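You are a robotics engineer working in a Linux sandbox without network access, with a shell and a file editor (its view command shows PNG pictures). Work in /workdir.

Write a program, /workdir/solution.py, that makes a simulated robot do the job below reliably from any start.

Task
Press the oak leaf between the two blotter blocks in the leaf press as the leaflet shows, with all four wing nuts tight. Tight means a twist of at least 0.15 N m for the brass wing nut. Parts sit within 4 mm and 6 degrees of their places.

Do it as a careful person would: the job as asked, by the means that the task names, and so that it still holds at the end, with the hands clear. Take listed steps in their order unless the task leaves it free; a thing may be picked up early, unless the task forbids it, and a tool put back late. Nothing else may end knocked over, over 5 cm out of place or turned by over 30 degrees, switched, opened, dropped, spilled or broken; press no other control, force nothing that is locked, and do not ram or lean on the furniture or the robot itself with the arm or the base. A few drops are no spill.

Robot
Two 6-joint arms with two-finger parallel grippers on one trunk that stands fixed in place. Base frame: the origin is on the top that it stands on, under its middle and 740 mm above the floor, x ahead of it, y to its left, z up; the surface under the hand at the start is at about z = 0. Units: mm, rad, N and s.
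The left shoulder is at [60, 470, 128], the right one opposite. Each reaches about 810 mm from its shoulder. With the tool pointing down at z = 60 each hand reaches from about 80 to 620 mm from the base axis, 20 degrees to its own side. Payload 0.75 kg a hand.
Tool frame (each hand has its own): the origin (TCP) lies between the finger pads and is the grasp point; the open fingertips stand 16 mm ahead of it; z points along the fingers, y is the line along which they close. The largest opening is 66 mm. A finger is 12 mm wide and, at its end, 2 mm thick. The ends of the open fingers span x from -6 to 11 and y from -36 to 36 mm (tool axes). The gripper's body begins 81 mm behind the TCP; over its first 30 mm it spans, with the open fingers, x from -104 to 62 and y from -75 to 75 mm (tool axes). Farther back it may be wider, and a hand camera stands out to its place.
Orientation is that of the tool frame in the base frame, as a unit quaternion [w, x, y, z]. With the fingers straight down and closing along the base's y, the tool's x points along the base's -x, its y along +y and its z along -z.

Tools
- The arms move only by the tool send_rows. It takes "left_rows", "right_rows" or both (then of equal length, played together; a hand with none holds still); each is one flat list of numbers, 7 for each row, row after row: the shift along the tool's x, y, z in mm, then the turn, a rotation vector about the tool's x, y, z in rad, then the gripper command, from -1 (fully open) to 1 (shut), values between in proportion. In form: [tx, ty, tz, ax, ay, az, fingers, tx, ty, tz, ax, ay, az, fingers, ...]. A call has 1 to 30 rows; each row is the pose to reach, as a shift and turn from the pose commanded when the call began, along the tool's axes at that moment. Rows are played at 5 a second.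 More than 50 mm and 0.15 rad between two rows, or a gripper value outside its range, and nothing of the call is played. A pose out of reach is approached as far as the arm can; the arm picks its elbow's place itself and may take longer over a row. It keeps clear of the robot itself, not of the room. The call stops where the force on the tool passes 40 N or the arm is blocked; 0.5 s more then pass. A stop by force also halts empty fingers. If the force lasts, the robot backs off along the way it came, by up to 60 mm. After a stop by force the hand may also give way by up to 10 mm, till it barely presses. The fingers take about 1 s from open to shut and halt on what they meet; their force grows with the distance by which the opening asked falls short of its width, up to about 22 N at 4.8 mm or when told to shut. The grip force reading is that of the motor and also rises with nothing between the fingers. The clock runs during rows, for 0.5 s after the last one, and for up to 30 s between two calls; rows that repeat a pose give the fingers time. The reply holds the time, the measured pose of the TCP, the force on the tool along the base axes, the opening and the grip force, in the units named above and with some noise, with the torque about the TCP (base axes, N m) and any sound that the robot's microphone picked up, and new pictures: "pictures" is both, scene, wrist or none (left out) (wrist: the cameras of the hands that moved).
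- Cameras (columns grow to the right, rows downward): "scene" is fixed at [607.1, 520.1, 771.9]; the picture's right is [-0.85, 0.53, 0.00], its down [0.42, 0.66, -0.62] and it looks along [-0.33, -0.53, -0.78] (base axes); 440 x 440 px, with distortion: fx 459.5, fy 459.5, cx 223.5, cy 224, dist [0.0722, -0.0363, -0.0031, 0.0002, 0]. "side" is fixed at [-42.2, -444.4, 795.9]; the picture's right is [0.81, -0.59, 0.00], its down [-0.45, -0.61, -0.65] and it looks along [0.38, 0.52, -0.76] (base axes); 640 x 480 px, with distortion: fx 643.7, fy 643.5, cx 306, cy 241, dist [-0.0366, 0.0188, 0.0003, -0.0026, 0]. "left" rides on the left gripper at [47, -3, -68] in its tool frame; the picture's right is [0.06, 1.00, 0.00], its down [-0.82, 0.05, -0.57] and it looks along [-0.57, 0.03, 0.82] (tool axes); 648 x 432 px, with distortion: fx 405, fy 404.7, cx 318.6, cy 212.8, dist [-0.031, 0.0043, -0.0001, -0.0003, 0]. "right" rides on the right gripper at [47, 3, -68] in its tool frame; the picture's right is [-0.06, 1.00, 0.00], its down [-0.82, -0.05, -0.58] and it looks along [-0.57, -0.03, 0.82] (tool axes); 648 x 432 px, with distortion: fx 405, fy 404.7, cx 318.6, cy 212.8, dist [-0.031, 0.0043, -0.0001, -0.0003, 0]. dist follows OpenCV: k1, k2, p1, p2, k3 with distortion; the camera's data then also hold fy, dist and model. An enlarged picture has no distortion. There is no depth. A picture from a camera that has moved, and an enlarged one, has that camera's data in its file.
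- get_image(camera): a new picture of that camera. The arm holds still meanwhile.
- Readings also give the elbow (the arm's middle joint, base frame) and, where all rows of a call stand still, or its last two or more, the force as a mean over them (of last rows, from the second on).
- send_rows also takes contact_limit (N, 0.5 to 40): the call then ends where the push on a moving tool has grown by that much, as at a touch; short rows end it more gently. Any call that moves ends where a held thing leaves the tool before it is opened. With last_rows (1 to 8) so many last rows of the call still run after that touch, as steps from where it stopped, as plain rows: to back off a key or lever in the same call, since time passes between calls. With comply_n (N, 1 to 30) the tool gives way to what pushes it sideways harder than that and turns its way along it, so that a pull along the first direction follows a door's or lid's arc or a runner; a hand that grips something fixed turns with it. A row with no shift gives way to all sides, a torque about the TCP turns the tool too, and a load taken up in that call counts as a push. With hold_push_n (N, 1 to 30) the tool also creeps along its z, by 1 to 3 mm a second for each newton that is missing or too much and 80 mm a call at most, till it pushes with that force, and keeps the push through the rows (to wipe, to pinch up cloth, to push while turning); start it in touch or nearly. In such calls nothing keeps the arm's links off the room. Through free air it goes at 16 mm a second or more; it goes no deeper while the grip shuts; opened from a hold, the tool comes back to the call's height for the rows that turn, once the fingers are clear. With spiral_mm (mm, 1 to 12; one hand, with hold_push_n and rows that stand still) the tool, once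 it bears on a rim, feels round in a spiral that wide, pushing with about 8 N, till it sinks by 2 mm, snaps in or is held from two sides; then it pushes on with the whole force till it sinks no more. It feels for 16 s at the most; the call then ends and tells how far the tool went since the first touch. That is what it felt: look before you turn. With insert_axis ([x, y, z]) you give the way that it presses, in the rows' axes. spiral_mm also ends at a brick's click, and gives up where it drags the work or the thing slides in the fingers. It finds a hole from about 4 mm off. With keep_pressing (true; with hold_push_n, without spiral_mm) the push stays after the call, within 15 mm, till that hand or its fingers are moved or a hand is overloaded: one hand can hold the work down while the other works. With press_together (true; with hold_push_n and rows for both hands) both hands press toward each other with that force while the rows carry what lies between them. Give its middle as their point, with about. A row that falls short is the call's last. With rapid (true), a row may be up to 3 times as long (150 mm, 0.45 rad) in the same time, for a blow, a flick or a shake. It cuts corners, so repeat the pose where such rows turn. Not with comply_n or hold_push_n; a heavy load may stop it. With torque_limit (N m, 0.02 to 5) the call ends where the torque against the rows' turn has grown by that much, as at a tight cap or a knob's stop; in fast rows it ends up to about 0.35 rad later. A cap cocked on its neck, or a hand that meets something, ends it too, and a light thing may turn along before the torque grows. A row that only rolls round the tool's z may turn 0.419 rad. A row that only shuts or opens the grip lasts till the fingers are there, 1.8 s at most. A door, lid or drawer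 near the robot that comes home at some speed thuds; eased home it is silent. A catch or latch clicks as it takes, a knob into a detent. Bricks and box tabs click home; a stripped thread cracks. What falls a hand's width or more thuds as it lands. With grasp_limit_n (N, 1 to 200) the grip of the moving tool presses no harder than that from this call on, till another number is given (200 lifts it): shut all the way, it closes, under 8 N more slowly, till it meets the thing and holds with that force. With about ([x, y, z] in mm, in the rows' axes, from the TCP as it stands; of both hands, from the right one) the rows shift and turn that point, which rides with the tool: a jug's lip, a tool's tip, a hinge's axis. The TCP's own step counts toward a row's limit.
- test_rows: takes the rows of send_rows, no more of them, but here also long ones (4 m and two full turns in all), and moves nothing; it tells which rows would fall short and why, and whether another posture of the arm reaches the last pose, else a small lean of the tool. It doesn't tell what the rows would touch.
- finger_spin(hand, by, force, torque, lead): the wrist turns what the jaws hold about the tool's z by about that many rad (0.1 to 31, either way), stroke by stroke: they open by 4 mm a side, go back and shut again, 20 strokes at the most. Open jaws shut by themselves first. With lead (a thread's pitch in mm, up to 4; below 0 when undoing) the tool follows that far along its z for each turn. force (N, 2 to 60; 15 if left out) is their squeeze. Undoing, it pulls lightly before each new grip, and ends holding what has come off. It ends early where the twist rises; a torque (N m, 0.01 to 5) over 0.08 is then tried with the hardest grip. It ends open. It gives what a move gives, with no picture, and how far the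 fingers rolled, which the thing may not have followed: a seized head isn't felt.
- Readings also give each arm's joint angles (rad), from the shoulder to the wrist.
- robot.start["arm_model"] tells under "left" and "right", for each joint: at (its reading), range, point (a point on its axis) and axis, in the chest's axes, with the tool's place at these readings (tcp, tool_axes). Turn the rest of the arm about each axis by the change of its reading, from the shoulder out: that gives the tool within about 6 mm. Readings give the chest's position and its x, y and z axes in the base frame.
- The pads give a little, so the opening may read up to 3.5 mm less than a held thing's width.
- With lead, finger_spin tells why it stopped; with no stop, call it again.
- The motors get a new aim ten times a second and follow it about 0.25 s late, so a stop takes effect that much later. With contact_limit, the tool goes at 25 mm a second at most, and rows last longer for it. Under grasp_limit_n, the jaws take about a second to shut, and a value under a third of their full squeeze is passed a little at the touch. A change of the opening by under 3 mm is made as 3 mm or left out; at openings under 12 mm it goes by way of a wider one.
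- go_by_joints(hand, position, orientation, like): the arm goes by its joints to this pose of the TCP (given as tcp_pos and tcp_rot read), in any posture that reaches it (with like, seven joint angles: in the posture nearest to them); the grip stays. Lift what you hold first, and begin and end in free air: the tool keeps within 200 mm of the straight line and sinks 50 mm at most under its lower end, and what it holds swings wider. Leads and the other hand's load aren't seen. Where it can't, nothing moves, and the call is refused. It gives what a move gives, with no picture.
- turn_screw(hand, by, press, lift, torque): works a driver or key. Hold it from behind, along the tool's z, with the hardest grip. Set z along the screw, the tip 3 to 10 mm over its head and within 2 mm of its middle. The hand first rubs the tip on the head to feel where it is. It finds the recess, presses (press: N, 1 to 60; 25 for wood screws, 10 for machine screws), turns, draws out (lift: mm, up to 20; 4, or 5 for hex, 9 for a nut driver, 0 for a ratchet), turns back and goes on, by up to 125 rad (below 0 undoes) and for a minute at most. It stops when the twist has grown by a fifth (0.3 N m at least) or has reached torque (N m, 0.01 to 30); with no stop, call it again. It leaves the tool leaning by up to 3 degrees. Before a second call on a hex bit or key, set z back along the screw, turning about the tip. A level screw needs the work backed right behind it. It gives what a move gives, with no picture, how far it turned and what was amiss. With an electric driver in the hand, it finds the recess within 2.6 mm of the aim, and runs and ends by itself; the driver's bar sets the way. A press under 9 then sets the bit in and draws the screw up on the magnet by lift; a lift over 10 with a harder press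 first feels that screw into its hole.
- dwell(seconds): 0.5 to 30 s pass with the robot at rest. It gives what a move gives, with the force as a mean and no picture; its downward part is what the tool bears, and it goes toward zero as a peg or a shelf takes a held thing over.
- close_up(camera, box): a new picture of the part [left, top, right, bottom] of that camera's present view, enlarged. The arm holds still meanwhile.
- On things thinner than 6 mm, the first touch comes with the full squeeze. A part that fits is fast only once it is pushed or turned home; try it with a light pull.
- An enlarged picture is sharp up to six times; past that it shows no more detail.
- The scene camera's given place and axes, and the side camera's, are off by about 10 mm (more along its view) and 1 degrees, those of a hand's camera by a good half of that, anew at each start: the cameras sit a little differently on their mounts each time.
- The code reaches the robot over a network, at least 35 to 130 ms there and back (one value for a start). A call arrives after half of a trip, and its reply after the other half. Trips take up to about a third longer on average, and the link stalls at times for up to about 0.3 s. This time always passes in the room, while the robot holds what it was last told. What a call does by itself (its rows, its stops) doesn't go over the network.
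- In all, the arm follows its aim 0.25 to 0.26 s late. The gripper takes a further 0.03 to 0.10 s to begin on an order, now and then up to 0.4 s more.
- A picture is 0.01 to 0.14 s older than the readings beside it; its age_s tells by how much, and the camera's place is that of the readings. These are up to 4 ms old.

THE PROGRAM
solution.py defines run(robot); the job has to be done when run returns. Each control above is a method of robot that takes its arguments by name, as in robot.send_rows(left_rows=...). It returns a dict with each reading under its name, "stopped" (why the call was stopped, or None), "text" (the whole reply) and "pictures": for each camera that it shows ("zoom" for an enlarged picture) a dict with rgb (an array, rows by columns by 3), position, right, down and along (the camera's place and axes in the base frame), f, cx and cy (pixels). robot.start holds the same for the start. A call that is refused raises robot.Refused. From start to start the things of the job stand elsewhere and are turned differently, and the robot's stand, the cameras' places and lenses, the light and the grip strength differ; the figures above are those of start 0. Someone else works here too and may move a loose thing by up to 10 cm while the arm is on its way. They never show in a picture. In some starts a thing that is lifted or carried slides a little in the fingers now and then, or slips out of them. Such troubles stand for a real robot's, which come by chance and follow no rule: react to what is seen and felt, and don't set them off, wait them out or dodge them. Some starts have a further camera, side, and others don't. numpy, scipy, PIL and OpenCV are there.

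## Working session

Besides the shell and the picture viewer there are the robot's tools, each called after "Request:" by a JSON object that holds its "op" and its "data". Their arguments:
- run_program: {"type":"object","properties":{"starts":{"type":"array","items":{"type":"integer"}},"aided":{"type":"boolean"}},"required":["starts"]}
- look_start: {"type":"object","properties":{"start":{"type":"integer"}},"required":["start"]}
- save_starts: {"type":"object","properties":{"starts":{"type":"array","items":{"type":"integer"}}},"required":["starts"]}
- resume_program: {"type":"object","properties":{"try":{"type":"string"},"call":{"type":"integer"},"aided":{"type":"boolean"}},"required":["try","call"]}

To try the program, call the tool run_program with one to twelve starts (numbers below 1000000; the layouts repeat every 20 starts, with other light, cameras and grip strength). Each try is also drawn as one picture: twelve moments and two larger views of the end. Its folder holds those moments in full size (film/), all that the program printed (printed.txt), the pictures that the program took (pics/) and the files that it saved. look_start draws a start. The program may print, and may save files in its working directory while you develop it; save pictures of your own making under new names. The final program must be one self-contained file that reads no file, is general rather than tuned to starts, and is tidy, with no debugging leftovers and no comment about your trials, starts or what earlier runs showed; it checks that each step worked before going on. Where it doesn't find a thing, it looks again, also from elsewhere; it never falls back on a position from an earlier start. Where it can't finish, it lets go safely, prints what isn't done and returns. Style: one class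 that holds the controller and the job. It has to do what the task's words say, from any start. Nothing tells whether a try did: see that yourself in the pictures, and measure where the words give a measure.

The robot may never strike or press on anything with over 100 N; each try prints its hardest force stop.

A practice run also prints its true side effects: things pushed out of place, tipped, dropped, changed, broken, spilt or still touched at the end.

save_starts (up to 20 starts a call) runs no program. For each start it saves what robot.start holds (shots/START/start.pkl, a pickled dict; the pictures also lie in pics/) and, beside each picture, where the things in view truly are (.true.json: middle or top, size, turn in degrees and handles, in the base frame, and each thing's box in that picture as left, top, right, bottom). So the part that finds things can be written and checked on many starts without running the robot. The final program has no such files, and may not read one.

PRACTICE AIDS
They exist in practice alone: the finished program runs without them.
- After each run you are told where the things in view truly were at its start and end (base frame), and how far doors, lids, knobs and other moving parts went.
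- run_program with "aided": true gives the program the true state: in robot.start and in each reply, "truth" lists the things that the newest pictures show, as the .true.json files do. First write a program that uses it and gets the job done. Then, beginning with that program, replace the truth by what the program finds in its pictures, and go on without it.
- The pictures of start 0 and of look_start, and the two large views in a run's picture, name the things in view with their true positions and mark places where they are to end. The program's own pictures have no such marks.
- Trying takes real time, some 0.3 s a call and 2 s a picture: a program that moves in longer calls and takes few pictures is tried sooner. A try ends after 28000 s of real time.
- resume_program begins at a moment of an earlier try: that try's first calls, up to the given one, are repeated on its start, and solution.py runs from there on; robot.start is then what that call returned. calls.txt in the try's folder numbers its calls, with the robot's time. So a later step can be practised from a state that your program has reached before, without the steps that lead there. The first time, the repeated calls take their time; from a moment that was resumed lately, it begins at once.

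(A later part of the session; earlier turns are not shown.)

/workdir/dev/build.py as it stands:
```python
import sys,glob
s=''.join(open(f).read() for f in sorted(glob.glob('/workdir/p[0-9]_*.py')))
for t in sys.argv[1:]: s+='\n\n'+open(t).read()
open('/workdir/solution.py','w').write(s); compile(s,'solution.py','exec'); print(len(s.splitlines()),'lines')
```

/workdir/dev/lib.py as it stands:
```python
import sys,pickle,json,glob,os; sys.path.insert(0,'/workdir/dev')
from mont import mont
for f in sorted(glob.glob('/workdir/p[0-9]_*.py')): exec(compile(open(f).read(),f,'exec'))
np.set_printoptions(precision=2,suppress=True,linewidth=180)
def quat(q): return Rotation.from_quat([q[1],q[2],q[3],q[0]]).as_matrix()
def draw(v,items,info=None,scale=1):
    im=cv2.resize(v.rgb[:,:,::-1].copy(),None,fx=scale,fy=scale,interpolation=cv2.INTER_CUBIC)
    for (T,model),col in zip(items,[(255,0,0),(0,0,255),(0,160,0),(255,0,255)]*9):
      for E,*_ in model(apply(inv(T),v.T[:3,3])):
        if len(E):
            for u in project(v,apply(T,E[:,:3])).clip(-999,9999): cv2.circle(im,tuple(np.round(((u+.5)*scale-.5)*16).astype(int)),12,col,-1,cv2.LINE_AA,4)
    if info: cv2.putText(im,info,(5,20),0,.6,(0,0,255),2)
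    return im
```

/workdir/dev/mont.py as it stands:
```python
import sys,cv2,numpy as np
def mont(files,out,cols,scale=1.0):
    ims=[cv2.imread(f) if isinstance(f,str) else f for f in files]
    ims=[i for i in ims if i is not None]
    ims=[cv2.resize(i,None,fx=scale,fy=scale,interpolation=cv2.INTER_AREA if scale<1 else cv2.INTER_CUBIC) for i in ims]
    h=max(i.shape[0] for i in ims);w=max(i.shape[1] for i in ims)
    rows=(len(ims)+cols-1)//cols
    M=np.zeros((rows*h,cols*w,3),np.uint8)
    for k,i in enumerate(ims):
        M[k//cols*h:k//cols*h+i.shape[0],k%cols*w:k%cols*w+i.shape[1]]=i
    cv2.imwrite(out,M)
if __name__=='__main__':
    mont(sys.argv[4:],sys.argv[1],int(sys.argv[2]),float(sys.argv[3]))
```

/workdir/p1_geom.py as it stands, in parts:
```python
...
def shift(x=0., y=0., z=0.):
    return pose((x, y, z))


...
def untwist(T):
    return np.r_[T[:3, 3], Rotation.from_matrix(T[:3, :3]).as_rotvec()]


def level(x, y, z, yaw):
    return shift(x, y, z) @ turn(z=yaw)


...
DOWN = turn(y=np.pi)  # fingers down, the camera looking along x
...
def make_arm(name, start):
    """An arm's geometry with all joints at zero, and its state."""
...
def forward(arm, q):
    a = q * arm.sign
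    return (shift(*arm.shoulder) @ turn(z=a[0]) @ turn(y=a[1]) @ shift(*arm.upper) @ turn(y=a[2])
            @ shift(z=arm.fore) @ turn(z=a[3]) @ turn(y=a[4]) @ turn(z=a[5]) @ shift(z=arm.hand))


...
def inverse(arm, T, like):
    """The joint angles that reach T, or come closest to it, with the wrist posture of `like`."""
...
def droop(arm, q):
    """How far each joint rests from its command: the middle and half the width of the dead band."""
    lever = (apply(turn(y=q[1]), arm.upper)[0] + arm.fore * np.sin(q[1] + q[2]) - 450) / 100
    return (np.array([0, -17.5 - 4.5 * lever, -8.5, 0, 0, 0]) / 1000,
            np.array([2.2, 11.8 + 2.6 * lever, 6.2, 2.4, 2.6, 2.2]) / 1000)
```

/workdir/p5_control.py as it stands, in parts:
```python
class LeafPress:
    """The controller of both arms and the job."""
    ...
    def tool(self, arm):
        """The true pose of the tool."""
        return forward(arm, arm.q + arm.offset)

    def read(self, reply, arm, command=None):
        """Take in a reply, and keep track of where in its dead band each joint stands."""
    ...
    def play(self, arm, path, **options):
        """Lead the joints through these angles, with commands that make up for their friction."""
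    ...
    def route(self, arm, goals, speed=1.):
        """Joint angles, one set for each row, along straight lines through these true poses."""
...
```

```bash
cd /workdir && cat > dev/t5.py <<'E'
exec(open('/workdir/dev/lib.py').read())
np.set_printoptions(precision=1,suppress=True,linewidth=200,floatmode='fixed')
s=pickle.load(open('shots/6/start.pkl','rb')); arm=make_arm('right',s)
L=pickle.load(open('runs/007_start6/log.pkl','rb'))
f=lambda v:' '.join('%6.1f'%x for x in v*1e3)
for k,name,it,q0,s0,qt,q1,text,t in L[:60]:
    m,b=droop(arm,qt); e=qt-q0; s1=np.where(abs(e)>2e-4,np.sign(e)*b,s0); dc=e+s1-s0
    print(k,name[0],it,'| dc',f(dc) if it else ' '*41,'| dq',f(q1-q0) if it else ' '*41,'| err',f(qt-q1))
print(L[3][7])
E
python3 dev/t5.py
```

```text
0 f 0 | dc                                           | dq                                           | err    3.9    1.3   -3.9   -1.5    6.3    6.5
0 f 1 | dc    3.9    1.3   -3.9   -1.5    6.3    6.5 | dq    6.3    4.2   -9.3   -3.0   12.5    9.4 | err   -2.4   -2.9    5.4    1.5   -6.2   -3.0
0 f 2 | dc   -4.4  -20.0   12.4    4.8   -6.2   -4.4 | dq   -0.8   -0.5    0.7    1.5   -3.9   -1.3 | err   -1.6   -2.4    4.7    0.0   -2.3   -1.6
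0 f 3 | dc   -1.6   -2.4    4.7    0.0   -2.3   -1.6 | dq    0.7   -0.2    4.2   -0.8   -2.1    0.9 | err   -2.3   -2.2    0.5    0.8   -0.2   -2.5
0 f 4 | dc   -2.3   -2.2    0.5    0.8   -0.2   -2.5 | dq    0.1   -0.4    0.6    0.0   -0.1    0.1 | err   -2.4   -1.8   -0.1    0.8   -0.0   -2.6
0 d 0 | dc                                           | dq                                           | err    3.1    3.1    1.8   -3.6   -2.0    6.5
0 d 1 | dc    4.4    3.2    1.8   -4.8   -2.0    6.5 | dq   -0.4    2.1    5.1    0.0   -7.2   -2.4 | err    3.5    1.1   -3.3   -3.6    5.2    8.9
0 d 2 | dc    3.5    1.1  -12.4   -3.6    5.2    8.9 | dq    1.9    0.3    0.7   -4.9   -0.5   16.0 | err    1.6    0.8   -4.0    1.3    5.8   -7.1
0 d 3 | dc    1.6    0.8   -4.0    4.8    5.8   -7.1 | dq    1.1    2.1   -1.8    2.6    4.9   -5.9 | err    0.5   -1.3   -2.2   -1.3    0.9   -1.2
0 d 4 | dc    0.5  -20.0   -2.2   -4.8    0.9   -1.2 | dq   -0.1   -0.3   -1.5   -0.0    1.7   -4.3 | err    0.6   -1.0   -0.8   -1.3   -0.8    3.1
1 f 0 | dc                                           | dq                                           | err   -5.1   -0.7    2.2    6.5   -0.8   -2.7
1 f 1 | dc   -5.1  -23.6   12.4    6.5   -5.2   -4.4 | dq   -0.5   -0.7    1.0   -0.8    1.5    4.0 | err   -4.5   -0.1    1.1    7.4   -2.3   -6.7
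1 f 2 | dc   -4.5   -0.1    1.1    7.4   -2.3   -6.7 | dq   -6.3   -0.4    0.3    8.2   -2.9  -10.8 | err    1.7    0.3    0.8   -0.9    0.6    4.1
1 f 3 | dc    4.4   23.6    0.8   -4.8    5.2    4.4 | dq   -1.0    5.1    0.8    1.4    5.7    1.0 | err    2.7   -4.7    0.0   -2.2   -5.1    3.1
1 f 4 | dc    2.7  -23.6    0.0   -2.2   -5.2    3.1 | dq    0.6    0.7   -0.7   -0.4   -8.9    0.6 | err    2.2   -5.4    0.8   -1.9    3.8    2.5
1 d 0 | dc                                           | dq                                           | err    1.6    2.3    2.3   -0.7    1.7    1.6
1 d 1 | dc    1.6    2.3    2.3   -0.7    5.2    1.6 | dq    0.7    3.2    4.1    0.2   -2.8    0.6 | err    0.9   -0.9   -1.7   -0.9    4.5    1.0
1 d 2 | dc    0.9  -23.6  -12.4   -0.9    4.5    1.0 | dq    1.3    0.8   -2.9   -2.6    7.7    4.1 | err   -0.4   -1.7    1.2    1.7   -3.2   -3.1
1 d 3 | dc   -4.4   -1.6   12.4    4.8   -5.2   -4.4 | dq   -0.7   -1.6    1.4    0.9   -1.7   -0.9 | err    0.2   -0.1   -0.2    0.9   -1.5   -2.2
1 d 4 | dc    4.4   -0.1   -0.2    0.9   -1.5   -2.2 | dq    0.8   -0.2   -0.3    0.0    0.6    0.8 | err   -0.6    0.1    0.1    0.9   -2.1   -3.0
2 f 0 | dc                                           | dq                                           | err   -1.9    3.2   -3.8   -3.2    3.0    2.9
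2 f 1 | dc   -4.4    3.3   -3.8   -4.8    3.0    2.9 | dq   -0.0    4.1   -6.5   -1.6    3.7    2.8 | err   -1.9   -0.8    2.7   -1.6   -0.7    0.1
2 f 2 | dc   -1.9  -26.2   12.4   -1.6   -5.2    0.1 | dq   -1.3   -0.0    0.8   -0.4    2.1    0.6 | err   -0.6   -0.8    2.0   -1.2   -2.8   -0.5
2 f 3 | dc   -0.6   -0.8    2.0   -1.2   -2.8   -4.4 | dq   -1.3   -0.3    0.2   -0.0    0.1    0.6 | err    0.7   -0.4    1.7   -1.2   -2.9   -1.1
2 f 4 | dc    4.4   -0.4    1.7   -1.2   -2.9   -1.1 | dq    0.8   -1.4    6.8   -2.5   -8.5   -0.7 | err   -0.1    1.0   -5.1    1.2    5.6   -0.4
2 d 0 | dc                                           | dq                                           | err   -0.3   -5.6    9.8    2.9   -3.9    3.5
2 d 1 | dc   -4.3  -26.3    9.8    2.9   -3.9    4.4 | dq   -2.7   -1.9   14.9    5.0   -6.6    0.8 | err    2.4   -3.7   -5.0   -2.1    2.7    2.8
2 d 2 | dc    4.4   -3.6  -12.4   -4.8    5.2    2.8 | dq   -1.3   -3.6    1.6    0.4   -0.9   -1.3 | err    3.7   -0.1   -6.6   -2.5    3.6    4.1
2 d 3 | dc    3.7   -0.1   -6.6   -2.5    3.6    4.1 | dq    0.9   -0.3   -6.6   -0.9    2.5    1.1 | err    2.7    0.2   -0.0   -1.6    1.0    2.9
2 d 4 | dc    2.7   26.2   -0.0   -1.6    1.0    2.9 | dq    6.7   -0.4   -2.1   -2.9    2.1    9.2 | err   -4.0    0.6    2.1    1.3   -1.1   -6.2
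3 f 0 | dc                                           | dq                                           | err   -5.5   -1.7    7.1    5.7   -2.5   -9.4
3 f 1 | dc   -5.5  -28.3   12.4    5.7   -5.2   -9.4 | dq   -2.1    0.9   -1.7    9.9    2.2  -11.3 | err   -3.3   -2.7    8.8   -4.3   -4.8    1.9
3 f 2 | dc   -3.3   -2.7    8.8   -4.8   -4.8    4.4 | dq   -3.3   -2.4    6.6   -2.8   -4.2    1.2 | err   -0.0   -0.3    2.2   -1.4   -0.5    0.6
3 f 3 | dc   -0.0   -0.3    2.2   -1.4   -0.5    0.6 | dq    0.0    0.8    8.2   -0.1   -0.5    0.0 | err   -0.1   -1.1   -6.0   -1.3    0.0    0.6
3 f 4 | dc   -0.1   -1.1  -12.4   -1.3    0.0    0.6 | dq    0.0   -0.8   -1.0   -5.6   -1.1    4.6 | err   -0.1   -0.4   -5.0    4.3    1.2   -4.0
3 d 0 | dc                                           | dq                                           | err   -1.0   -0.4   10.4    2.8  -10.0   -4.2
3 d 1 | dc   -1.0  -28.3   10.4    2.8  -10.0   -4.2 | dq   -1.2    0.7   16.4    4.2  -15.7   -3.3 | err    0.2   -1.1   -6.0   -1.4    5.7   -0.9
3 d 2 | dc    4.4   -1.1  -12.4   -4.8    5.7   -0.9 | dq    0.3   -2.6   -2.7   -1.4    1.0   -4.1 | err   -0.1    1.5   -3.3   -0.0    4.7    3.2
3 d 3 | dc   -0.1   28.3   -3.3   -0.0    4.7    4.4 | dq   -0.1    0.5   -2.2    0.0    1.7   -0.1 | err    0.0    1.0   -1.1   -0.0    3.0    3.3
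3 d 4 | dc    0.0    1.0   -1.1   -0.0    3.0    3.3 | dq   -0.4   -2.1    4.1    1.5   -6.2   -0.6 | err    0.5    3.1   -5.2   -1.5    9.2    3.8
4 f 0 | dc                                           | dq                                           | err   -0.4    6.9  -14.3    2.5    1.6   -3.9
4 f 1 | dc   -0.4    7.0  -14.3    4.8    1.6   -4.4 | dq    0.1   14.8  -27.1   -0.0   12.2    0.1 | err   -0.5   -7.9   12.7    2.5  -10.7   -4.0
4 f 2 | dc   -0.5  -29.4   12.7    2.5  -10.7   -4.0 | dq   -0.5    1.8    4.7    8.3   -9.8    0.1 | err    0.0   -9.7    8.1   -5.8   -0.9   -4.1
4 f 3 | dc    0.0   -9.6    8.1   -5.8   -0.9   -4.1 | dq    0.3  -10.2    9.0   -5.7   -3.3   -9.0 | err   -0.3    0.5   -0.9   -0.2    2.4    4.9
4 f 4 | dc   -0.3   29.3  -12.4   -0.2    5.2    4.9 | dq   -2.1   -1.5    9.4    0.0   -8.0    0.5 | err    1.8    2.0  -10.4   -0.2   10.4    4.4
4 d 0 | dc                                           | dq                                           | err    2.1    7.6   -4.9   -0.3    1.3   -4.2
4 d 1 | dc    2.1   29.4  -12.4   -0.3    5.2   -4.4 | dq    0.3   -0.5   -0.7    0.0    1.2   -2.3 | err    1.8    8.1   -4.2   -0.3    0.0   -1.9
4 d 2 | dc    1.8    8.2   -4.2   -0.3    0.0   -1.9 | dq    6.3    8.3   -6.8   -2.2    0.3   -0.0 | err   -4.5   -0.1    2.6    1.8   -0.3   -1.9
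4 d 3 | dc   -4.5   -0.1   12.4    4.8   -5.2   -1.9 | dq    0.2    4.3   -1.4    3.5    3.4    0.3 | err   -4.8   -4.5    4.0   -1.7   -3.7   -2.2
4 d 4 | dc   -4.8  -29.2    4.0   -4.8   -3.7   -2.2 | dq   -4.7  -10.7   24.3   -4.0  -13.9   -7.4 | err   -0.1    6.2  -20.3    2.3   10.2    5.1
5 f 0 | dc                                           | dq                                           | err    4.1  -10.2   24.3   -3.6  -12.2    7.0
5 f 1 | dc    4.1  -29.9   24.3   -4.8  -12.2    7.0 | dq    3.8   -1.4    5.8   -2.6   -0.7    3.4 | err    0.3   -8.8   18.6   -1.0  -11.6    3.6
5 f 2 | dc    0.3   -8.8   18.6   -1.0  -11.6    3.6 | dq   -0.1   -0.8    1.3   -0.0   -0.4   -0.1 | err    0.4   -8.0   17.3   -1.0  -11.1    3.7
5 f 3 | dc    0.4   -7.9   17.3   -1.0  -11.1    3.7 | dq    0.4  -15.1   44.8   -1.0  -31.5   10.2 | err   -0.0    7.1  -27.4    0.0   20.3   -6.5
5 f 4 | dc   -0.0   29.8  -27.4    0.0   20.3   -6.5 | dq    0.4    1.0   -0.8   -1.4    9.7   -4.1 | err   -0.5    6.2  -26.6    1.4   10.6   -2.4
5 d 0 | dc                                           | dq                                           | err   -0.3    1.7   18.5    1.2  -14.0   -2.3
5 d 1 | dc   -0.3   29.9   18.5    1.2  -14.0   -2.3 | dq    0.6   -6.6   47.0    2.1  -32.5    0.8 | err   -0.9    8.3  -28.5   -1.0   18.4   -3.1
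5 d 2 | dc   -0.9    8.3  -28.5   -4.8   18.4   -3.1 | dq   -0.1    9.6  -29.4    0.8   17.0   -0.0 | err   -0.8   -1.3    0.9   -1.8    1.4   -3.0
5 d 3 | dc   -0.8  -29.8   12.4   -1.8    1.4   -3.0 | dq   -0.1    3.0  -12.7   -3.3   16.1  -13.2 | err   -0.7   -4.3   13.6    1.6  -14.7   10.1
5 d 4 | dc   -0.7   -4.3   13.6    4.8  -14.7   10.1 | dq   -2.1   -3.4   23.9    0.8  -23.2    7.9 | err    1.4   -0.9  -10.3    0.8    8.5    2.2
time: 14.6
left_tcp_pos: [298.9, 350.9, 229.2]
left_tcp_rot: [-0.002, 0.0, 1.0, 0.003]
left_force: [4.9, -2.9, 1.2]
left_wrist_torque: [-0.16, -0.11, 0.04]
left_finger_gap: 66.1
left_finger_force: 0.0
left_joint angles: [0.464, -0.302, 0.0, 1.883, -0.003, 1.566, 0.464]
left_elbow: [30.9, 483.9, 431.9]
right_tcp_pos: [238.8, -134.6, 109.3]
right_tcp_rot: [0.001, 0.992, -0.13, 0.0]
right_force: [5.5, 9.8, 0.3]
right_wrist_torque: [-0.26, 0.2, -0.05]
right_finger_gap: 66.1
right_finger_force: 0.0
right_joint angles: [1.08, 0.14, 0.0, 1.799, 0.0, 1.204, -1.801]
right_elbow: [107.1, -381.1, 417.0]
right joints allow a turn about the tool's z of: [4.712, -1.222]
chest position: [0.1, 0.1, 128.1]
chest axes: [[1.0, 0.0, 0.0], [0.0, 1.0, 0.0], [0.0, 0.0, 1.0]]
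```

```bash
cd /workdir && cat > dev/tail_ctl.py <<'E'
import pickle,os
np.set_printoptions(precision=1,suppress=True,linewidth=180)
def run(robot):
    J=LeafPress(robot); log=[]
    arm=J.left; J.play(arm,J.route(arm,[shift(300,350,230)@DOWN]))
    arm=J.right
    T=level(60+520*np.cos(1.1),-470+520*np.sin(1.1),110,.3)@DOWN
    J.play(arm,J.route(arm,[T]))
    rep=robot.go_by_joints(hand='right',position=list(map(float,T[:3,3])),orientation=list(map(float,np.roll(Rotation.from_matrix(T[:3,:3]).as_quat(),1))))
    J.read(rep,arm); c=inverse(arm,T,arm.q); c0=c.copy()
    def send(cs,tag):
        nonlocal c
        rows=[[*untwist(inv(forward(arm,c))@forward(arm,q)),-1] for q in cs]
        rep=robot.send_rows(right_rows=np.ravel(rows).tolist()); J.read(rep,arm); c=cs[-1].copy(); log.append((tag,c-c0,arm.q-c0))
    E=np.eye(6)*1e-3
    for j in (0,5,4):
        for d in [1]*12+[-1]*16: send([c+d*E[j]],('plain',j))
        send([c0],('reset',j))
    # centre the shoulder in its band
    for a in (30,-20,10,0): send([c0+(a-21)*E[1]]*2,('centre',1))
    for j in (0,5,4,3,2):
        k=1.7 if j==2 else 1
        for d in [1]*9+[-1]*14:
            n=c+d*k*E[j]; send([n+9*E[1],n],('kick',j))
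    pickle.dump(log,open('log.pkl','wb'))
E
python3 dev/build.py dev/tail_ctl.py
cat > dev/t5.py <<'E'
exec(open('/workdir/dev/lib.py').read())
import itertools
L=pickle.load(open(sys.argv[1],'rb'))
for tag,g in itertools.groupby(L,key=lambda r:r[0]):
    g=list(g); j=tag[1]; print(tag)
    print('  c',' '.join('%5.1f'%(r[1][j]*1e3) for r in g)); print('  q',' '.join('%5.1f'%(r[2][j]*1e3) for r in g))
    if tag[0]=='kick': print('  s',' '.join('%5.1f'%(r[2][1]*1e3) for r in g))
E
```

```text
494 lines
```

Request:
{"op": "run_program", "data": {"starts": [6]}}

```text
start 6: the program ran to its end; ended at 209 s after 209 calls; force stops 0; side effects: none; picture: runs/008_start6/film.png
truly, at the start (base frame, mm): leaf press base middle [245.0, -1.0, 40.0], turned 31.0 degrees; blotter block middle [210.0, 220.0, 26.0], turned -90.0 degrees; blotter block middle [390.0, 220.0, 26.0], turned -90.0 degrees; orange oak leaf middle [300.0, 225.0, 22.0], turned -90.0 degrees; press top plate middle [230.0, -255.0, 43.0], turned -90.0 degrees; brass wing nut middle [345.0, -225.0, 15.0], turned 95.0 degrees; brass wing nut middle [416.0, -207.0, 16.0], turned -70.0 degrees; brass wing nut middle [335.0, -295.0, 20.0], turned -90.0 degrees; brass wing nut middle [414.0, -280.0, 16.0], turned -104.0 degrees; press parts board middle [305.0, -15.0, 11.0], turned -90.0 degrees; leaf press leaflet middle [564.0, -5.0, 133.0], turned -91.0 degrees
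truly, at the end (base frame, mm): leaf press base middle [245.0, -1.0, 40.0], turned 31.0 degrees; blotter block middle [210.0, 220.0, 26.0], turned -90.0 degrees; blotter block middle [390.0, 220.0, 26.0], turned -90.0 degrees; orange oak leaf middle [300.0, 225.0, 22.0], turned -90.0 degrees; press top plate middle [230.0, -255.0, 43.0], turned -90.0 degrees; brass wing nut middle [345.0, -225.0, 15.0], turned 95.0 degrees; brass wing nut middle [416.0, -207.0, 16.0], turned -70.0 degrees; brass wing nut middle [335.0, -295.0, 20.0], turned -90.0 degrees; brass wing nut middle [414.0, -280.0, 16.0], turned -104.0 degrees; press parts board middle [305.0, -15.0, 11.0], turned -90.0 degrees; striped runner middle [341.0, 479.0, 15.0], its own corners [[341.0, 455.0, 1.0], [194.0, 528.0, 25.0], [211.0, 397.0, 1.0], [498.0, 447.0, 1.0]], 25% lying open; leaf press leaflet middle [564.0, -5.0, 133.0], turned -91.0 degrees
```

```bash
cd /workdir && python3 dev/t5.py runs/008_start6/log.pkl
```

```text
('plain', 0)
  c   1.0   2.0   3.0   4.0   5.0   6.0   7.0   8.0   9.0  10.0  11.0  12.0  11.0  10.0   9.0   8.0   7.0   6.0   5.0   4.0   3.0   2.0   1.0   0.0  -1.0  -2.0  -3.0  -4.0
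  q  -0.2   0.8   1.0   1.4   2.0   3.3   5.7   6.1   6.1   6.3   6.6   7.0   7.5   6.9   7.1   7.7   7.7   7.7   7.2   6.3   5.3   4.6   4.1   1.8   1.6  -1.1  -1.6  -2.2
('reset', 0)
  c   0.0
  q  -2.2
('plain', 5)
  c   1.0   2.0   3.0   4.0   5.0   6.0   7.0   8.0   9.0  10.0  11.0  12.0  11.0  10.0   9.0   8.0   7.0   6.0   5.0   4.0   3.0   2.0   1.0   0.0  -1.0  -2.0  -3.0  -4.0
  q  -0.2  -0.2  -0.3  -0.3  -0.1  -0.1  -0.1  -0.1  -0.1  -0.1   8.8   8.9   8.9   8.9   9.0   9.2   9.3   9.3   5.0   5.3   5.3   5.4   5.4   5.4   5.6   5.6  -0.3  -0.2
('reset', 5)
  c   0.0
  q  -1.0
('plain', 4)
  c   1.0   2.0   3.0   4.0   5.0   6.0   7.0   8.0   9.0  10.0  11.0  12.0  11.0  10.0   9.0   8.0   7.0   6.0   5.0   4.0   3.0   2.0   1.0   0.0  -1.0  -2.0  -3.0  -4.0
  q  -2.1  -1.0  -0.7  -0.4  -0.4  -0.4   2.8   3.4   3.4   3.1   6.8   7.0   7.0   7.3   8.7   7.5   8.1   6.6   6.3   6.6   6.6   6.6   5.0   5.0   4.1   4.1   4.1   4.1
('reset', 4)
  c   0.0
  q   2.5
('centre', 1)
  c   9.0 -41.0 -11.0 -21.0
  q  15.3  -5.5  -3.0  -4.0
('kick', 0)
  c   1.0   2.0   3.0   4.0   5.0   6.0   7.0   8.0   9.0   8.0   7.0   6.0   5.0   4.0   3.0   2.0   1.0   0.0  -1.0  -2.0  -3.0  -4.0  -5.0
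  q  -1.1  -0.0   0.2   1.8   1.9   3.7   5.0   5.3   5.8   6.2   5.5   5.6   5.0   5.5   4.9   4.9   4.4   3.3   3.2   1.7   0.7  -1.9  -2.7
  s  -3.4  -3.3  -4.3  -2.9  -3.2  -3.7  -3.4  -4.4  -3.5  -4.1  -2.7  -3.0  -3.6  -3.8  -3.4  -2.9  -4.5  -3.5  -4.6  -3.0  -2.8  -2.1  -3.6
('kick', 5)
  c   1.0   2.0   3.0   4.0   5.0   6.0   7.0   8.0   9.0   8.0   7.0   6.0   5.0   4.0   3.0   2.0   1.0   0.0  -1.0  -2.0  -3.0  -4.0  -5.0
  q  -3.0   1.6  -0.7   2.5   3.5   3.8   3.5   4.8   4.7   4.7   4.7   4.5   3.3   3.9   4.1   2.4   2.0   2.1   2.3   1.8  -1.4  -2.6  -2.3
  s  -2.9  -2.3  -3.3  -3.8  -4.8  -3.9  -3.9  -4.6  -4.1  -5.1  -4.2  -4.6  -4.7  -5.2  -3.7  -5.2  -5.1  -4.7  -5.5  -4.9  -5.1  -5.4  -5.8
('kick', 4)
  c   1.0   2.0   3.0   4.0   5.0   6.0   7.0   8.0   9.0   8.0   7.0   6.0   5.0   4.0   3.0   2.0   1.0   0.0  -1.0  -2.0  -3.0  -4.0  -5.0
  q   2.5   2.8  -0.5   0.2   6.4  14.7   9.6   7.8   8.2   5.1   9.7   7.3   2.3   6.5   5.0   1.5   0.8  -0.8  -1.0  -7.0  -8.9  -4.8  -7.5
  s  -5.2  -4.8  -5.4  -6.2  -5.0  -3.6  -4.5  -4.2  -3.2  -5.1  -4.1  -5.1  -4.1  -2.7  -3.6  -4.7  -4.2  -3.8  -4.0  -3.5  -3.6  -3.1  -3.4
('kick', 3)
  c   1.0   2.0   3.0   4.0   5.0   6.0   7.0   8.0   9.0   8.0   7.0   6.0   5.0   4.0   3.0   2.0   1.0  -0.0  -1.0  -2.0  -3.0  -4.0  -5.0
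  q   2.1   2.1   2.1   0.5   7.2   7.2   7.7   7.7   8.9   8.9   8.4   5.6   7.2   6.1   6.1   2.8   4.4   1.6   1.2   0.9  -0.7  -1.6  -1.6
  s  -3.4  -3.2  -2.9  -3.0  -3.7  -4.3  -4.0  -4.0  -4.0  -4.2  -5.7  -5.0  -4.2  -3.8  -3.4  -4.5  -4.3  -4.9  -5.6  -4.9  -3.7  -5.9  -5.6
('kick', 2)
  c   1.7   3.4   5.1   6.8   8.5  10.2  11.9  13.6  15.3  13.6  11.9  10.2   8.5   6.8   5.1   3.4   1.7   0.0  -1.7  -3.4  -5.1  -6.8  -8.5
  q  12.7  18.3  16.6  17.5  27.8  26.6  26.7  26.6  29.3  28.0  24.7  24.3  19.2  13.2  14.6  15.2  13.5  13.8  14.1   9.6  10.8   8.4   5.7
  s  -3.6  -5.5  -4.5  -5.1  -5.5  -5.2  -5.3  -5.6  -5.6  -4.9  -5.3  -5.4  -4.6  -4.6  -5.5  -5.1  -2.8  -4.7  -5.4  -4.7  -5.6  -6.8  -5.8
```

```bash
cd /workdir && cat > dev/tail_ctl.py <<'E'
import pickle,os
np.set_printoptions(precision=1,suppress=True,linewidth=180)
def run(robot):
    J=LeafPress(robot); log=[]
    arm=J.left; J.play(arm,J.route(arm,[shift(300,350,230)@DOWN]))
    arm=J.right
    T=level(60+520*np.cos(1.1),-470+520*np.sin(1.1),110,.3)@DOWN
    J.play(arm,J.route(arm,[T]))
    c=inverse(arm,T,arm.q); c0=c.copy()
    def send(q,tag):
        nonlocal c
        T=forward(arm,q)
        rep=robot.go_by_joints(hand='right',position=list(map(float,T[:3,3])),orientation=list(map(float,np.roll(Rotation.from_matrix(T[:3,:3]).as_quat(),1))),like=np.insert(q,2,0).tolist())
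        J.read(rep,arm); c=q.copy(); log.append((tag,c-c0,arm.q-c0,rep['time']))
        return rep
    E=np.eye(6)*1e-3
    print(send(c0,('reset',0))['text'][-300:])
    for j in (0,5,4,3,2,1):
        k={2:1.7,1:3.5}.get(j,1)
        for d in [1]*9+[-1]*14:send(c+d*k*E[j],('plain',j))
    pickle.dump(log,open('log.pkl','wb'))
E
python3 dev/build.py dev/tail_ctl.py
```

```text
490 lines
```

Request:
{"op": "run_program", "data": {"starts": [6]}}

```text
start 6: the program ran to its end; ended at 126 s after 141 calls; force stops 0; side effects: none; picture: runs/009_start6/film.png
truly, at the start (base frame, mm): leaf press base middle [245.0, -1.0, 40.0], turned 31.0 degrees; blotter block middle [210.0, 220.0, 26.0], turned -90.0 degrees; blotter block middle [390.0, 220.0, 26.0], turned -90.0 degrees; orange oak leaf middle [300.0, 225.0, 22.0], turned -90.0 degrees; press top plate middle [230.0, -255.0, 43.0], turned -90.0 degrees; brass wing nut middle [345.0, -225.0, 15.0], turned 95.0 degrees; brass wing nut middle [416.0, -207.0, 16.0], turned -70.0 degrees; brass wing nut middle [335.0, -295.0, 20.0], turned -90.0 degrees; brass wing nut middle [414.0, -280.0, 16.0], turned -104.0 degrees; press parts board middle [305.0, -15.0, 11.0], turned -90.0 degrees; leaf press leaflet middle [564.0, -5.0, 133.0], turned -91.0 degrees
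truly, at the end (base frame, mm): leaf press base middle [245.0, -1.0, 40.0], turned 31.0 degrees; blotter block middle [210.0, 220.0, 26.0], turned -90.0 degrees; blotter block middle [390.0, 220.0, 26.0], turned -90.0 degrees; orange oak leaf middle [300.0, 225.0, 22.0], turned -90.0 degrees; press top plate middle [230.0, -255.0, 43.0], turned -90.0 degrees; brass wing nut middle [345.0, -225.0, 15.0], turned 95.0 degrees; brass wing nut middle [416.0, -207.0, 16.0], turned -70.0 degrees; brass wing nut middle [335.0, -295.0, 20.0], turned -90.0 degrees; brass wing nut middle [414.0, -280.0, 16.0], turned -104.0 degrees; press parts board middle [305.0, -15.0, 11.0], turned -90.0 degrees; striped runner middle [341.0, 479.0, 15.0], its own corners [[341.0, 455.0, 1.0], [194.0, 528.0, 25.0], [211.0, 397.0, 1.0], [498.0, 447.0, 1.0]], 25% lying open; leaf press leaflet middle [564.0, -5.0, 133.0], turned -91.0 degrees
.3, 2.2, 5.1]
right_wrist_torque: [-0.22, 0.23, -0.02]
right_finger_gap: 66.1
right_finger_force: 0.1
right_joint angles: [1.1, 0.62, 0.0, 1.058, 0.002, 1.475, 0.803]
right_elbow: [161.0, -271.0, 337.9]
chest position: [0.1, 0.1, 128.1]
chest axes: [[1.0, 0.0, 0.0], [0.0, 1.0, 0.0], [0.0, 0.0, 1.0]]
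```

```bash
cd /workdir && python3 dev/t5.py runs/009_start6/log.pkl
```

```text
('reset', 0)
  c   0.0
  q   0.4
('plain', 0)
  c   1.0   2.0   3.0   4.0   5.0   6.0   7.0   8.0   9.0   8.0   7.0   6.0   5.0   4.0   3.0   2.0   1.0   0.0  -1.0  -2.0  -3.0  -4.0  -5.0
  q  -0.0   0.9   1.2   1.0   1.7   2.4   3.9   6.7   6.8   6.8   6.8   6.8   6.8   6.3   6.7   6.5   5.1   5.1   2.1   1.4  -1.7  -1.8  -1.4
('plain', 5)
  c   1.0   2.0   3.0   4.0   5.0   6.0   7.0   8.0   9.0   8.0   7.0   6.0   5.0   4.0   3.0   2.0   1.0   0.0  -1.0  -2.0  -3.0  -4.0  -5.0
  q  -0.9  -0.9  -1.1  -0.2  -0.0   0.5   0.5  -0.4   1.5   1.5   1.4   1.4   1.3   1.3   1.1   1.0   1.0   1.0   1.0   1.0   0.1   0.1   0.3
('plain', 4)
  c   1.0   2.0   3.0   4.0   5.0   6.0   7.0   8.0   9.0   8.0   7.0   6.0   5.0   4.0   3.0   2.0   1.0   0.0  -1.0  -2.0  -3.0  -4.0  -5.0
  q   3.1   2.8   2.5   2.6   2.1   4.3   4.3   4.0   4.0   3.4   3.3   4.6   4.6   4.0   4.3   4.6   0.9   0.9   1.2   1.2   1.9   2.5   1.0
('plain', 3)
  c   1.0   2.0   3.0   4.0   5.0   6.0   7.0   8.0   9.0   8.0   7.0   6.0   5.0   4.0   3.0   2.0   1.0  -0.0  -1.0  -2.0  -3.0  -4.0  -5.0
  q  -0.4   0.8   0.8   0.8   0.8   5.5   5.5   7.2   7.2   7.2   7.2   7.2   7.2   7.2   7.2   7.2  -0.1  -0.1  -0.1  -0.1  -0.1  -0.1  -0.1
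('plain', 2)
  c   1.7   3.4   5.1   6.8   8.5  10.2  11.9  13.6  15.3  13.6  11.9  10.2   8.5   6.8   5.1   3.4   1.7   0.0  -1.7  -3.4  -5.1  -6.8  -8.5
  q  14.2  12.4  10.8  12.1  19.1  16.5  20.7  20.0  21.7  19.3  21.7  21.7  20.4  17.2  16.3  12.7  12.7  12.2   6.9   6.6   1.8   1.5   0.8
('plain', 1)
  c   3.5   7.0  10.5  14.0  17.5  21.0  24.5  28.0  31.5  28.0  24.5  21.0  17.5  14.0  10.5   7.0   3.5   0.0  -3.5  -7.0 -10.5 -14.0 -17.5
  q  16.5  17.5  17.9  17.0  20.6  30.9  30.4  33.1  36.6  38.6  37.2  37.4  37.7  39.5  39.0  38.5  36.1  36.0  31.9  30.2  30.4  25.7  14.2
```

```bash
cd /workdir && cat > dev/tail_ctl.py <<'E'
import pickle,os
np.set_printoptions(precision=1,suppress=True,linewidth=180)
def run(robot):
    J=LeafPress(robot); log=[]
    arm=J.left; J.play(arm,J.route(arm,[shift(300,350,230)@DOWN]))
    arm=J.right
    T=level(60+520*np.cos(1.1),-470+520*np.sin(1.1),110,.3)@DOWN
    J.play(arm,J.route(arm,[T]))
    rep=robot.go_by_joints(hand='right',position=list(map(float,T[:3,3])),orientation=list(map(float,np.roll(Rotation.from_matrix(T[:3,:3]).as_quat(),1))))
    J.read(rep,arm); c=inverse(arm,T,arm.q); c0=c.copy()
    def send(cs,tag):
        nonlocal c
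        rows=[[*untwist(inv(forward(arm,c))@forward(arm,q)),-1] for q in cs]
        rep=robot.send_rows(right_rows=np.ravel(rows).tolist()); J.read(rep,arm); c=cs[-1].copy(); log.append((tag,c-c0,arm.q-c0))
    E=np.eye(6)*1e-3
    for j in (0,4,3,2,1):
        k={2:1.7,1:3.5}.get(j,1)
        for d in [1]*10+[-1]*17:
            n=c+d*k*E[j]; send([n+25*E[5],n-25*E[5],n],('kick',j))
    pickle.dump(log,open('log.pkl','wb'))
E
python3 dev/build.py dev/tail_ctl.py
```

```text
489 lines
```

Request:
{"op": "run_program", "data": {"starts": [6]}}

```text
start 6: the program ran to its end; ended at 179 s after 138 calls; force stops 0; side effects: none; picture: runs/010_start6/film.png
truly, at the start (base frame, mm): leaf press base middle [245.0, -1.0, 40.0], turned 31.0 degrees; blotter block middle [210.0, 220.0, 26.0], turned -90.0 degrees; blotter block middle [390.0, 220.0, 26.0], turned -90.0 degrees; orange oak leaf middle [300.0, 225.0, 22.0], turned -90.0 degrees; press top plate middle [230.0, -255.0, 43.0], turned -90.0 degrees; brass wing nut middle [345.0, -225.0, 15.0], turned 95.0 degrees; brass wing nut middle [416.0, -207.0, 16.0], turned -70.0 degrees; brass wing nut middle [335.0, -295.0, 20.0], turned -90.0 degrees; brass wing nut middle [414.0, -280.0, 16.0], turned -104.0 degrees; press parts board middle [305.0, -15.0, 11.0], turned -90.0 degrees; leaf press leaflet middle [564.0, -5.0, 133.0], turned -91.0 degrees
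truly, at the end (base frame, mm): leaf press base middle [245.0, -1.0, 40.0], turned 31.0 degrees; blotter block middle [210.0, 220.0, 26.0], turned -90.0 degrees; blotter block middle [390.0, 220.0, 26.0], turned -90.0 degrees; orange oak leaf middle [300.0, 225.0, 22.0], turned -90.0 degrees; press top plate middle [230.0, -255.0, 43.0], turned -90.0 degrees; brass wing nut middle [345.0, -225.0, 15.0], turned 95.0 degrees; brass wing nut middle [416.0, -207.0, 16.0], turned -70.0 degrees; brass wing nut middle [335.0, -295.0, 20.0], turned -90.0 degrees; brass wing nut middle [414.0, -280.0, 16.0], turned -104.0 degrees; press parts board middle [305.0, -15.0, 11.0], turned -90.0 degrees; striped runner middle [341.0, 479.0, 15.0], its own corners [[341.0, 455.0, 1.0], [194.0, 528.0, 25.0], [211.0, 397.0, 1.0], [498.0, 447.0, 1.0]], 25% lying open; leaf press leaflet middle [564.0, -5.0, 133.0], turned -91.0 degrees
```

```bash
cd /workdir && python3 dev/t5.py runs/010_start6/log.pkl
```

```text
('kick', 0)
  c   1.0   2.0   3.0   4.0   5.0   6.0   7.0   8.0   9.0  10.0   9.0   8.0   7.0   6.0   5.0   4.0   3.0   2.0   1.0   0.0  -1.0  -2.0  -3.0  -4.0  -5.0  -6.0  -7.0
  q  -1.6  -1.2  -0.8  -0.4   2.2   2.2   6.8   6.2   6.6   6.9   6.7   7.7   7.0   7.3   7.5   6.9   5.7   3.7   1.7   2.4   1.6   0.1  -2.0  -4.7  -4.2  -4.7  -6.1
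  s  10.5  10.2  10.7  11.9  10.4  12.3  11.2  10.9  10.9  11.6  10.9  11.6  12.1  12.3  12.5  13.9  14.5  13.4  14.9  13.2  16.2  15.2  15.0  14.7  15.5  14.9  15.4
('kick', 4)
  c   1.0   2.0   3.0   4.0   5.0   6.0   7.0   8.0   9.0  10.0   9.0   8.0   7.0   6.0   5.0   4.0   3.0   2.0   1.0   0.0  -1.0  -2.0  -3.0  -4.0  -5.0  -6.0  -7.0
  q   1.6   2.1   3.6   3.6   1.7   7.8   5.6   4.8   5.5  10.1   8.5   3.8   4.1   5.1   5.1   5.8   5.0   5.2   5.5   3.3   3.4   3.6   4.2   3.0  -6.4  -6.1  -5.5
  s  15.2  15.2  15.6  15.6  15.9  15.0  14.6  15.4  16.9  16.2  15.7  15.6  16.0  15.6  17.0  17.5  16.2  16.6  17.0  15.8  15.8  16.1  16.5  16.0  16.3  16.7  16.6
('kick', 3)
  c   1.0   2.0   3.0   4.0   5.0   6.0   7.0   8.0   9.0  10.0   9.0   8.0   7.0   6.0   5.0   4.0   3.0   2.0   1.0  -0.0  -1.0  -2.0  -3.0  -4.0  -5.0  -6.0  -7.0
  q   2.0   2.0   0.4   0.4   6.0   5.5   5.5   4.3   7.6  10.5  10.4  10.4  11.6  11.5   4.4   5.5   4.4   3.9   3.9   0.8  -0.8   0.3   0.3   0.3   0.3  -4.1  -4.1
  s  15.5  15.6  15.0  16.2  16.6  14.1  14.2  15.9  15.0  16.2  16.2  16.3  15.3  15.4  15.0  14.0  16.3  14.1  14.3  16.9  16.2  15.3  15.2  15.6  15.3  15.0  14.8
('kick', 2)
  c   1.7   3.4   5.1   6.8   8.5  10.2  11.9  13.6  15.3  17.0  15.3  13.6  11.9  10.2   8.5   6.8   5.1   3.4   1.7   0.0  -1.7  -3.4  -5.1  -6.8  -8.5 -10.2 -11.9
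  q  15.7  15.7  18.1  19.2  18.5  18.3  20.7  20.4  23.2  24.2  28.5  28.8  27.7  27.1  25.9  23.8  23.1  16.1  15.1  14.5  10.9  13.2  10.4   5.3   0.5   0.5  -0.1
  s  14.1  14.1  12.8  13.3  13.7  14.0  13.1  13.6  12.6  13.8  14.0  14.0  14.3  14.4  14.7  13.0  12.4  14.5  14.5  13.5  14.8  13.1  13.7  14.8  15.3  15.3  15.6
('kick', 1)
  c   3.5   7.0  10.5  14.0  17.5  21.0  24.5  28.0  31.5  35.0  31.5  28.0  24.5  21.0  17.5  14.0  10.5   7.0   3.5   0.0  -3.5  -7.0 -10.5 -14.0 -17.5 -21.0 -24.5
  q  14.5  15.6  17.0  20.0  23.4  29.8  29.4  32.2  39.3  40.5  40.6  39.2  40.4  40.2  39.8  38.6  40.0  34.3  31.9  26.2  26.3  25.0  24.0  18.7  14.0   7.5   1.0
  s  14.5  15.6  17.0  20.0  23.4  29.8  29.4  32.2  39.3  40.5  40.6  39.2  40.4  40.2  39.8  38.6  40.0  34.3  31.9  26.2  26.3  25.0  24.0  18.7  14.0   7.5   1.0
```

```bash
cd /workdir && cat > dev/tail_ctl.py <<'E'
import pickle,os
np.set_printoptions(precision=1,suppress=True,linewidth=180)
def run(robot):
    J=LeafPress(robot); rng=np.random.default_rng(1); log=[]
    arm=J.left; J.play(arm,J.route(arm,[shift(300,350,230)@DOWN]))
    arm=J.right
    def send(c,cs):
        rows=[[*untwist(inv(forward(arm,c))@forward(arm,q)),-1] for q in cs]
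        rep=robot.send_rows(right_rows=np.ravel(rows).tolist()); J.read(rep,arm,cs[-1]); return cs[-1]
    for k in range(21):
        r=[380,450,500,540,555,570,420][k%7]; h=rng.uniform(.9,1.25)
        goal=level(60+r*np.cos(h),-470+r*np.sin(h),110,h+rng.uniform(-2,2))@DOWN
        J.play(arm,J.route(arm,[shift(z=30)@goal,goal]))
        c=arm.q+droop(arm,arm.q)[0]+arm.slack
        out=[]; mode=k//7
        for it in range(5):
            e=untwist(inv(J.tool(arm))@goal); out.append(norm(e[:2]))
            if it==4: break
            Jm=np.transpose([untwist(inv(forward(arm,arm.q))@forward(arm,arm.q+d))/1e-4 for d in np.eye(6)[3:]*1e-4])
            d=np.r_[0,0,0,np.linalg.solve(Jm[[0,1,5]],e[[0,1,5]])]
            q0=arm.q.copy()
            if it==0: n=arm.q+droop(arm,arm.q)[0]+d
            elif mode==0: n=arm.q+droop(arm,arm.q)[0]+d
            else: n=c+d*.8
            W=np.array([0,0,0,1,1,1.])*1e-3
            c=send(c,[n+12*W,n] if mode<2 else [n+14*W,n-10*W,n+6*W,n])
            log.append((k,it,d,arm.q-q0,n-arm.q-droop(arm,arm.q)[0]))
        print(r,mode,np.array(out),'z',round(e[2],1),'roll',round(e[5]*1e3,1),'tilt',round(norm(e[3:5])*1e3))
    pickle.dump(log,open('log.pkl','wb'))
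E
python3 dev/build.py dev/tail_ctl.py
```

```text
498 lines
```

Request:
{"op": "run_program", "data": {"starts": [6,3]}}

```text
start 6: the program ran to its end; ended at 227 s after 113 calls; force stops 0; side effects: none; picture: runs/011_start6/film.png
truly, at the start (base frame, mm): leaf press base middle [245.0, -1.0, 40.0], turned 31.0 degrees; blotter block middle [210.0, 220.0, 26.0], turned -90.0 degrees; blotter block middle [390.0, 220.0, 26.0], turned -90.0 degrees; orange oak leaf middle [300.0, 225.0, 22.0], turned -90.0 degrees; press top plate middle [230.0, -255.0, 43.0], turned -90.0 degrees; brass wing nut middle [345.0, -225.0, 15.0], turned 95.0 degrees; brass wing nut middle [416.0, -207.0, 16.0], turned -70.0 degrees; brass wing nut middle [335.0, -295.0, 20.0], turned -90.0 degrees; brass wing nut middle [414.0, -280.0, 16.0], turned -104.0 degrees; press parts board middle [305.0, -15.0, 11.0], turned -90.0 degrees; leaf press leaflet middle [564.0, -5.0, 133.0], turned -91.0 degrees
truly, at the end (base frame, mm): leaf press base middle [245.0, -1.0, 40.0], turned 31.0 degrees; blotter block middle [210.0, 220.0, 26.0], turned -90.0 degrees; blotter block middle [390.0, 220.0, 26.0], turned -90.0 degrees; orange oak leaf middle [300.0, 225.0, 22.0], turned -90.0 degrees; press top plate middle [230.0, -255.0, 43.0], turned -90.0 degrees; brass wing nut middle [345.0, -225.0, 15.0], turned 95.0 degrees; brass wing nut middle [416.0, -207.0, 16.0], turned -70.0 degrees; brass wing nut middle [335.0, -295.0, 20.0], turned -90.0 degrees; brass wing nut middle [414.0, -280.0, 16.0], turned -104.0 degrees; press parts board middle [305.0, -15.0, 11.0], turned -90.0 degrees; striped runner middle [341.0, 479.0, 15.0], its own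 corners [[341.0, 455.0, 1.0], [194.0, 528.0, 25.0], [211.0, 397.0, 1.0], [498.0, 447.0, 1.0]], 25% lying open; leaf press leaflet middle [564.0, -5.0, 133.0], turned -91.0 degrees
380 0 [0.7 1.3 0.6 1.2 0.7] z -1.3 roll -2.3 tilt 4
450 0 [1.3 0.8 0.7 0.8 0.4] z -3.2 roll -2.2 tilt 4
500 0 [2.4 0.4 0.6 1.6 0.5] z -3.8 roll -0.1 tilt 12
540 0 [0.4 1.8 1.5 1.7 1. ] z -4.3 roll -3.8 tilt 4
555 0 [1.1 1.  0.3 1.  1.6] z -4.4 roll 0.7 tilt 13
570 0 [1.6 0.7 1.3 0.7 1.6] z 1.7 roll -0.9 tilt 6
420 0 [2.1 0.8 2.1 1.1 0.2] z -0.4 roll 0.4 tilt 7
380 1 [2.  0.1 0.3 0.9 1.5] z -1.4 roll 3.3 tilt 12
450 1 [1.1 0.9 0.  1.4 1. ] z -4.0 roll -0.0 tilt 8
500 1 [1.2 1.3 0.6 1.7 0.6] z -6.4 roll -6.5 tilt 3
540 1 [2.3 0.6 1.1 0.7 1.4] z -5.8 roll 0.7 tilt 6
555 1 [1.3 0.5 0.5 0.4 1.4] z -5.8 roll 4.6 tilt 16
570 1 [1.1 1.  0.4 0.3 0.5] z 8.2 roll -0.2 tilt 18
420 1 [1.7 0.6 0.1 0.4 0.6] z 2.7 roll -0.6 tilt 10
380 2 [1.2 1.  1.2 1.1 0.8] z -0.1 roll -3.6 tilt 4
450 2 [0.9 0.3 0.5 0.3 0.5] z -1.7 roll -4.0 tilt 3
500 2 [0.7 0.5 0.8 0.6 0.4] z -3.8 roll 2.8 tilt 2
540 2 [1.6 1.9 0.8 0.3 0.7] z -4.8 roll 1.9 tilt 7
555 2 [2.1 0.8 0.6 0.5 0.2] z -3.9 roll -4.3 tilt 4
570 2 [0.7 1.6 0.7 0.7 0.8] z -3.2 roll 0.2 tilt 2
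420 2 [1.  1.4 0.9 0.2 0.5] z 0.5 roll 3.6 tilt 6

start 3: the program ran to its end; ended at 218 s after 113 calls; force stops 0; side effects: none; picture: runs/011_start3/film.png
truly, at the start (base frame, mm): leaf press base middle [298.0, 115.0, 40.0], turned -29.0 degrees; blotter block middle [260.0, 320.0, 26.0], turned -90.0 degrees; blotter block middle [440.0, 320.0, 26.0], turned -90.0 degrees; orange oak leaf middle [350.0, 325.0, 22.0], turned -90.0 degrees; press top plate middle [280.0, -155.0, 43.0], turned -90.0 degrees; brass wing nut middle [385.0, -115.0, 20.0], turned -90.0 degrees; brass wing nut middle [455.0, -115.0, 20.0], turned -90.0 degrees; brass wing nut middle [395.0, -191.0, 16.0], turned -108.0 degrees; brass wing nut middle [455.0, -195.0, 20.0], turned -90.0 degrees; press parts board middle [355.0, 85.0, 11.0], turned -90.0 degrees; leaf press leaflet middle [619.0, 59.0, 133.0], turned -91.0 degrees
truly, at the end (base frame, mm): leaf press base middle [298.0, 115.0, 40.0], turned -29.0 degrees; blotter block middle [260.0, 320.0, 26.0], turned -90.0 degrees; blotter block middle [440.0, 320.0, 26.0], turned -90.0 degrees; orange oak leaf middle [350.0, 325.0, 22.0], turned -90.0 degrees; press top plate middle [280.0, -155.0, 43.0], turned -90.0 degrees; brass wing nut middle [385.0, -115.0, 20.0], turned -90.0 degrees; brass wing nut middle [455.0, -115.0, 20.0], turned -90.0 degrees; brass wing nut middle [395.0, -191.0, 16.0], turned -108.0 degrees; brass wing nut middle [455.0, -195.0, 20.0], turned -90.0 degrees; press parts board middle [355.0, 85.0, 11.0], turned -90.0 degrees; striped runner middle [391.0, 580.0, 15.0], its own corners [[391.0, 555.0, 1.0], [244.0, 628.0, 25.0], [261.0, 497.0, 1.0], [548.0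, 548.0, 1.0]], 25% lying open; leaf press leaflet middle [619.0, 59.0, 133.0], turned -91.0 degrees
380 0 [0.6 0.4 0.7 1.  1. ] z 0.3 roll -2.3 tilt 7
450 0 [1.5 0.7 0.8 0.3 0.3] z -3.4 roll -4.1 tilt 2
500 0 [1.3 1.  1.1 0.8 0.8] z -4.8 roll -6.4 tilt 8
540 0 [3.1 2.1 2.3 2.  2.2] z -5.9 roll 3.3 tilt 8
555 0 [1.  1.  0.9 0.7 0.4] z -1.6 roll 0.7 tilt 7
570 0 [0.5 1.5 1.4 2.4 1.2] z -1.1 roll -2.1 tilt 6
420 0 [0.5 0.3 1.  0.7 1.5] z 6.2 roll 4.9 tilt 2
380 1 [2.8 0.7 0.6 0.3 1. ] z -0.6 roll 0.7 tilt 4
450 1 [0.7 0.6 0.6 0.7 0.8] z -3.1 roll -0.0 tilt 10
500 1 [0.6 0.6 0.5 1.2 1. ] z -4.7 roll -2.5 tilt 8
540 1 [0.7 1.  1.1 1.  0.7] z -6.6 roll 0.7 tilt 4
555 1 [0.2 1.1 1.1 0.5 0.8] z -4.2 roll -5.3 tilt 2
570 1 [0.9 0.8 2.1 0.4 0.6] z -1.0 roll -0.2 tilt 2
420 1 [0.6 0.6 0.2 0.2 0.6] z 1.8 roll 1.3 tilt 8
380 2 [0.6 0.9 0.6 0.3 0.1] z -1.6 roll 2.3 tilt 2
450 2 [1.3 0.8 0.4 0.5 0.2] z -2.4 roll 1.9 tilt 10
500 2 [0.7 0.6 0.8 0.9 0.5] z -7.0 roll -3.5 tilt 10
540 2 [1.3 1.6 0.5 0.3 0.9] z -7.5 roll -4.0 tilt 7
555 2 [1.1 0.5 0.7 1.  0.5] z -6.3 roll -1.6 tilt 4
570 2 [0.9 0.5 0.7 0.7 0.5] z 2.3 roll -4.3 tilt 9
420 2 [0.9 0.2 0.1 0.4 0.4] z 3.3 roll -2.8 tilt 11
```

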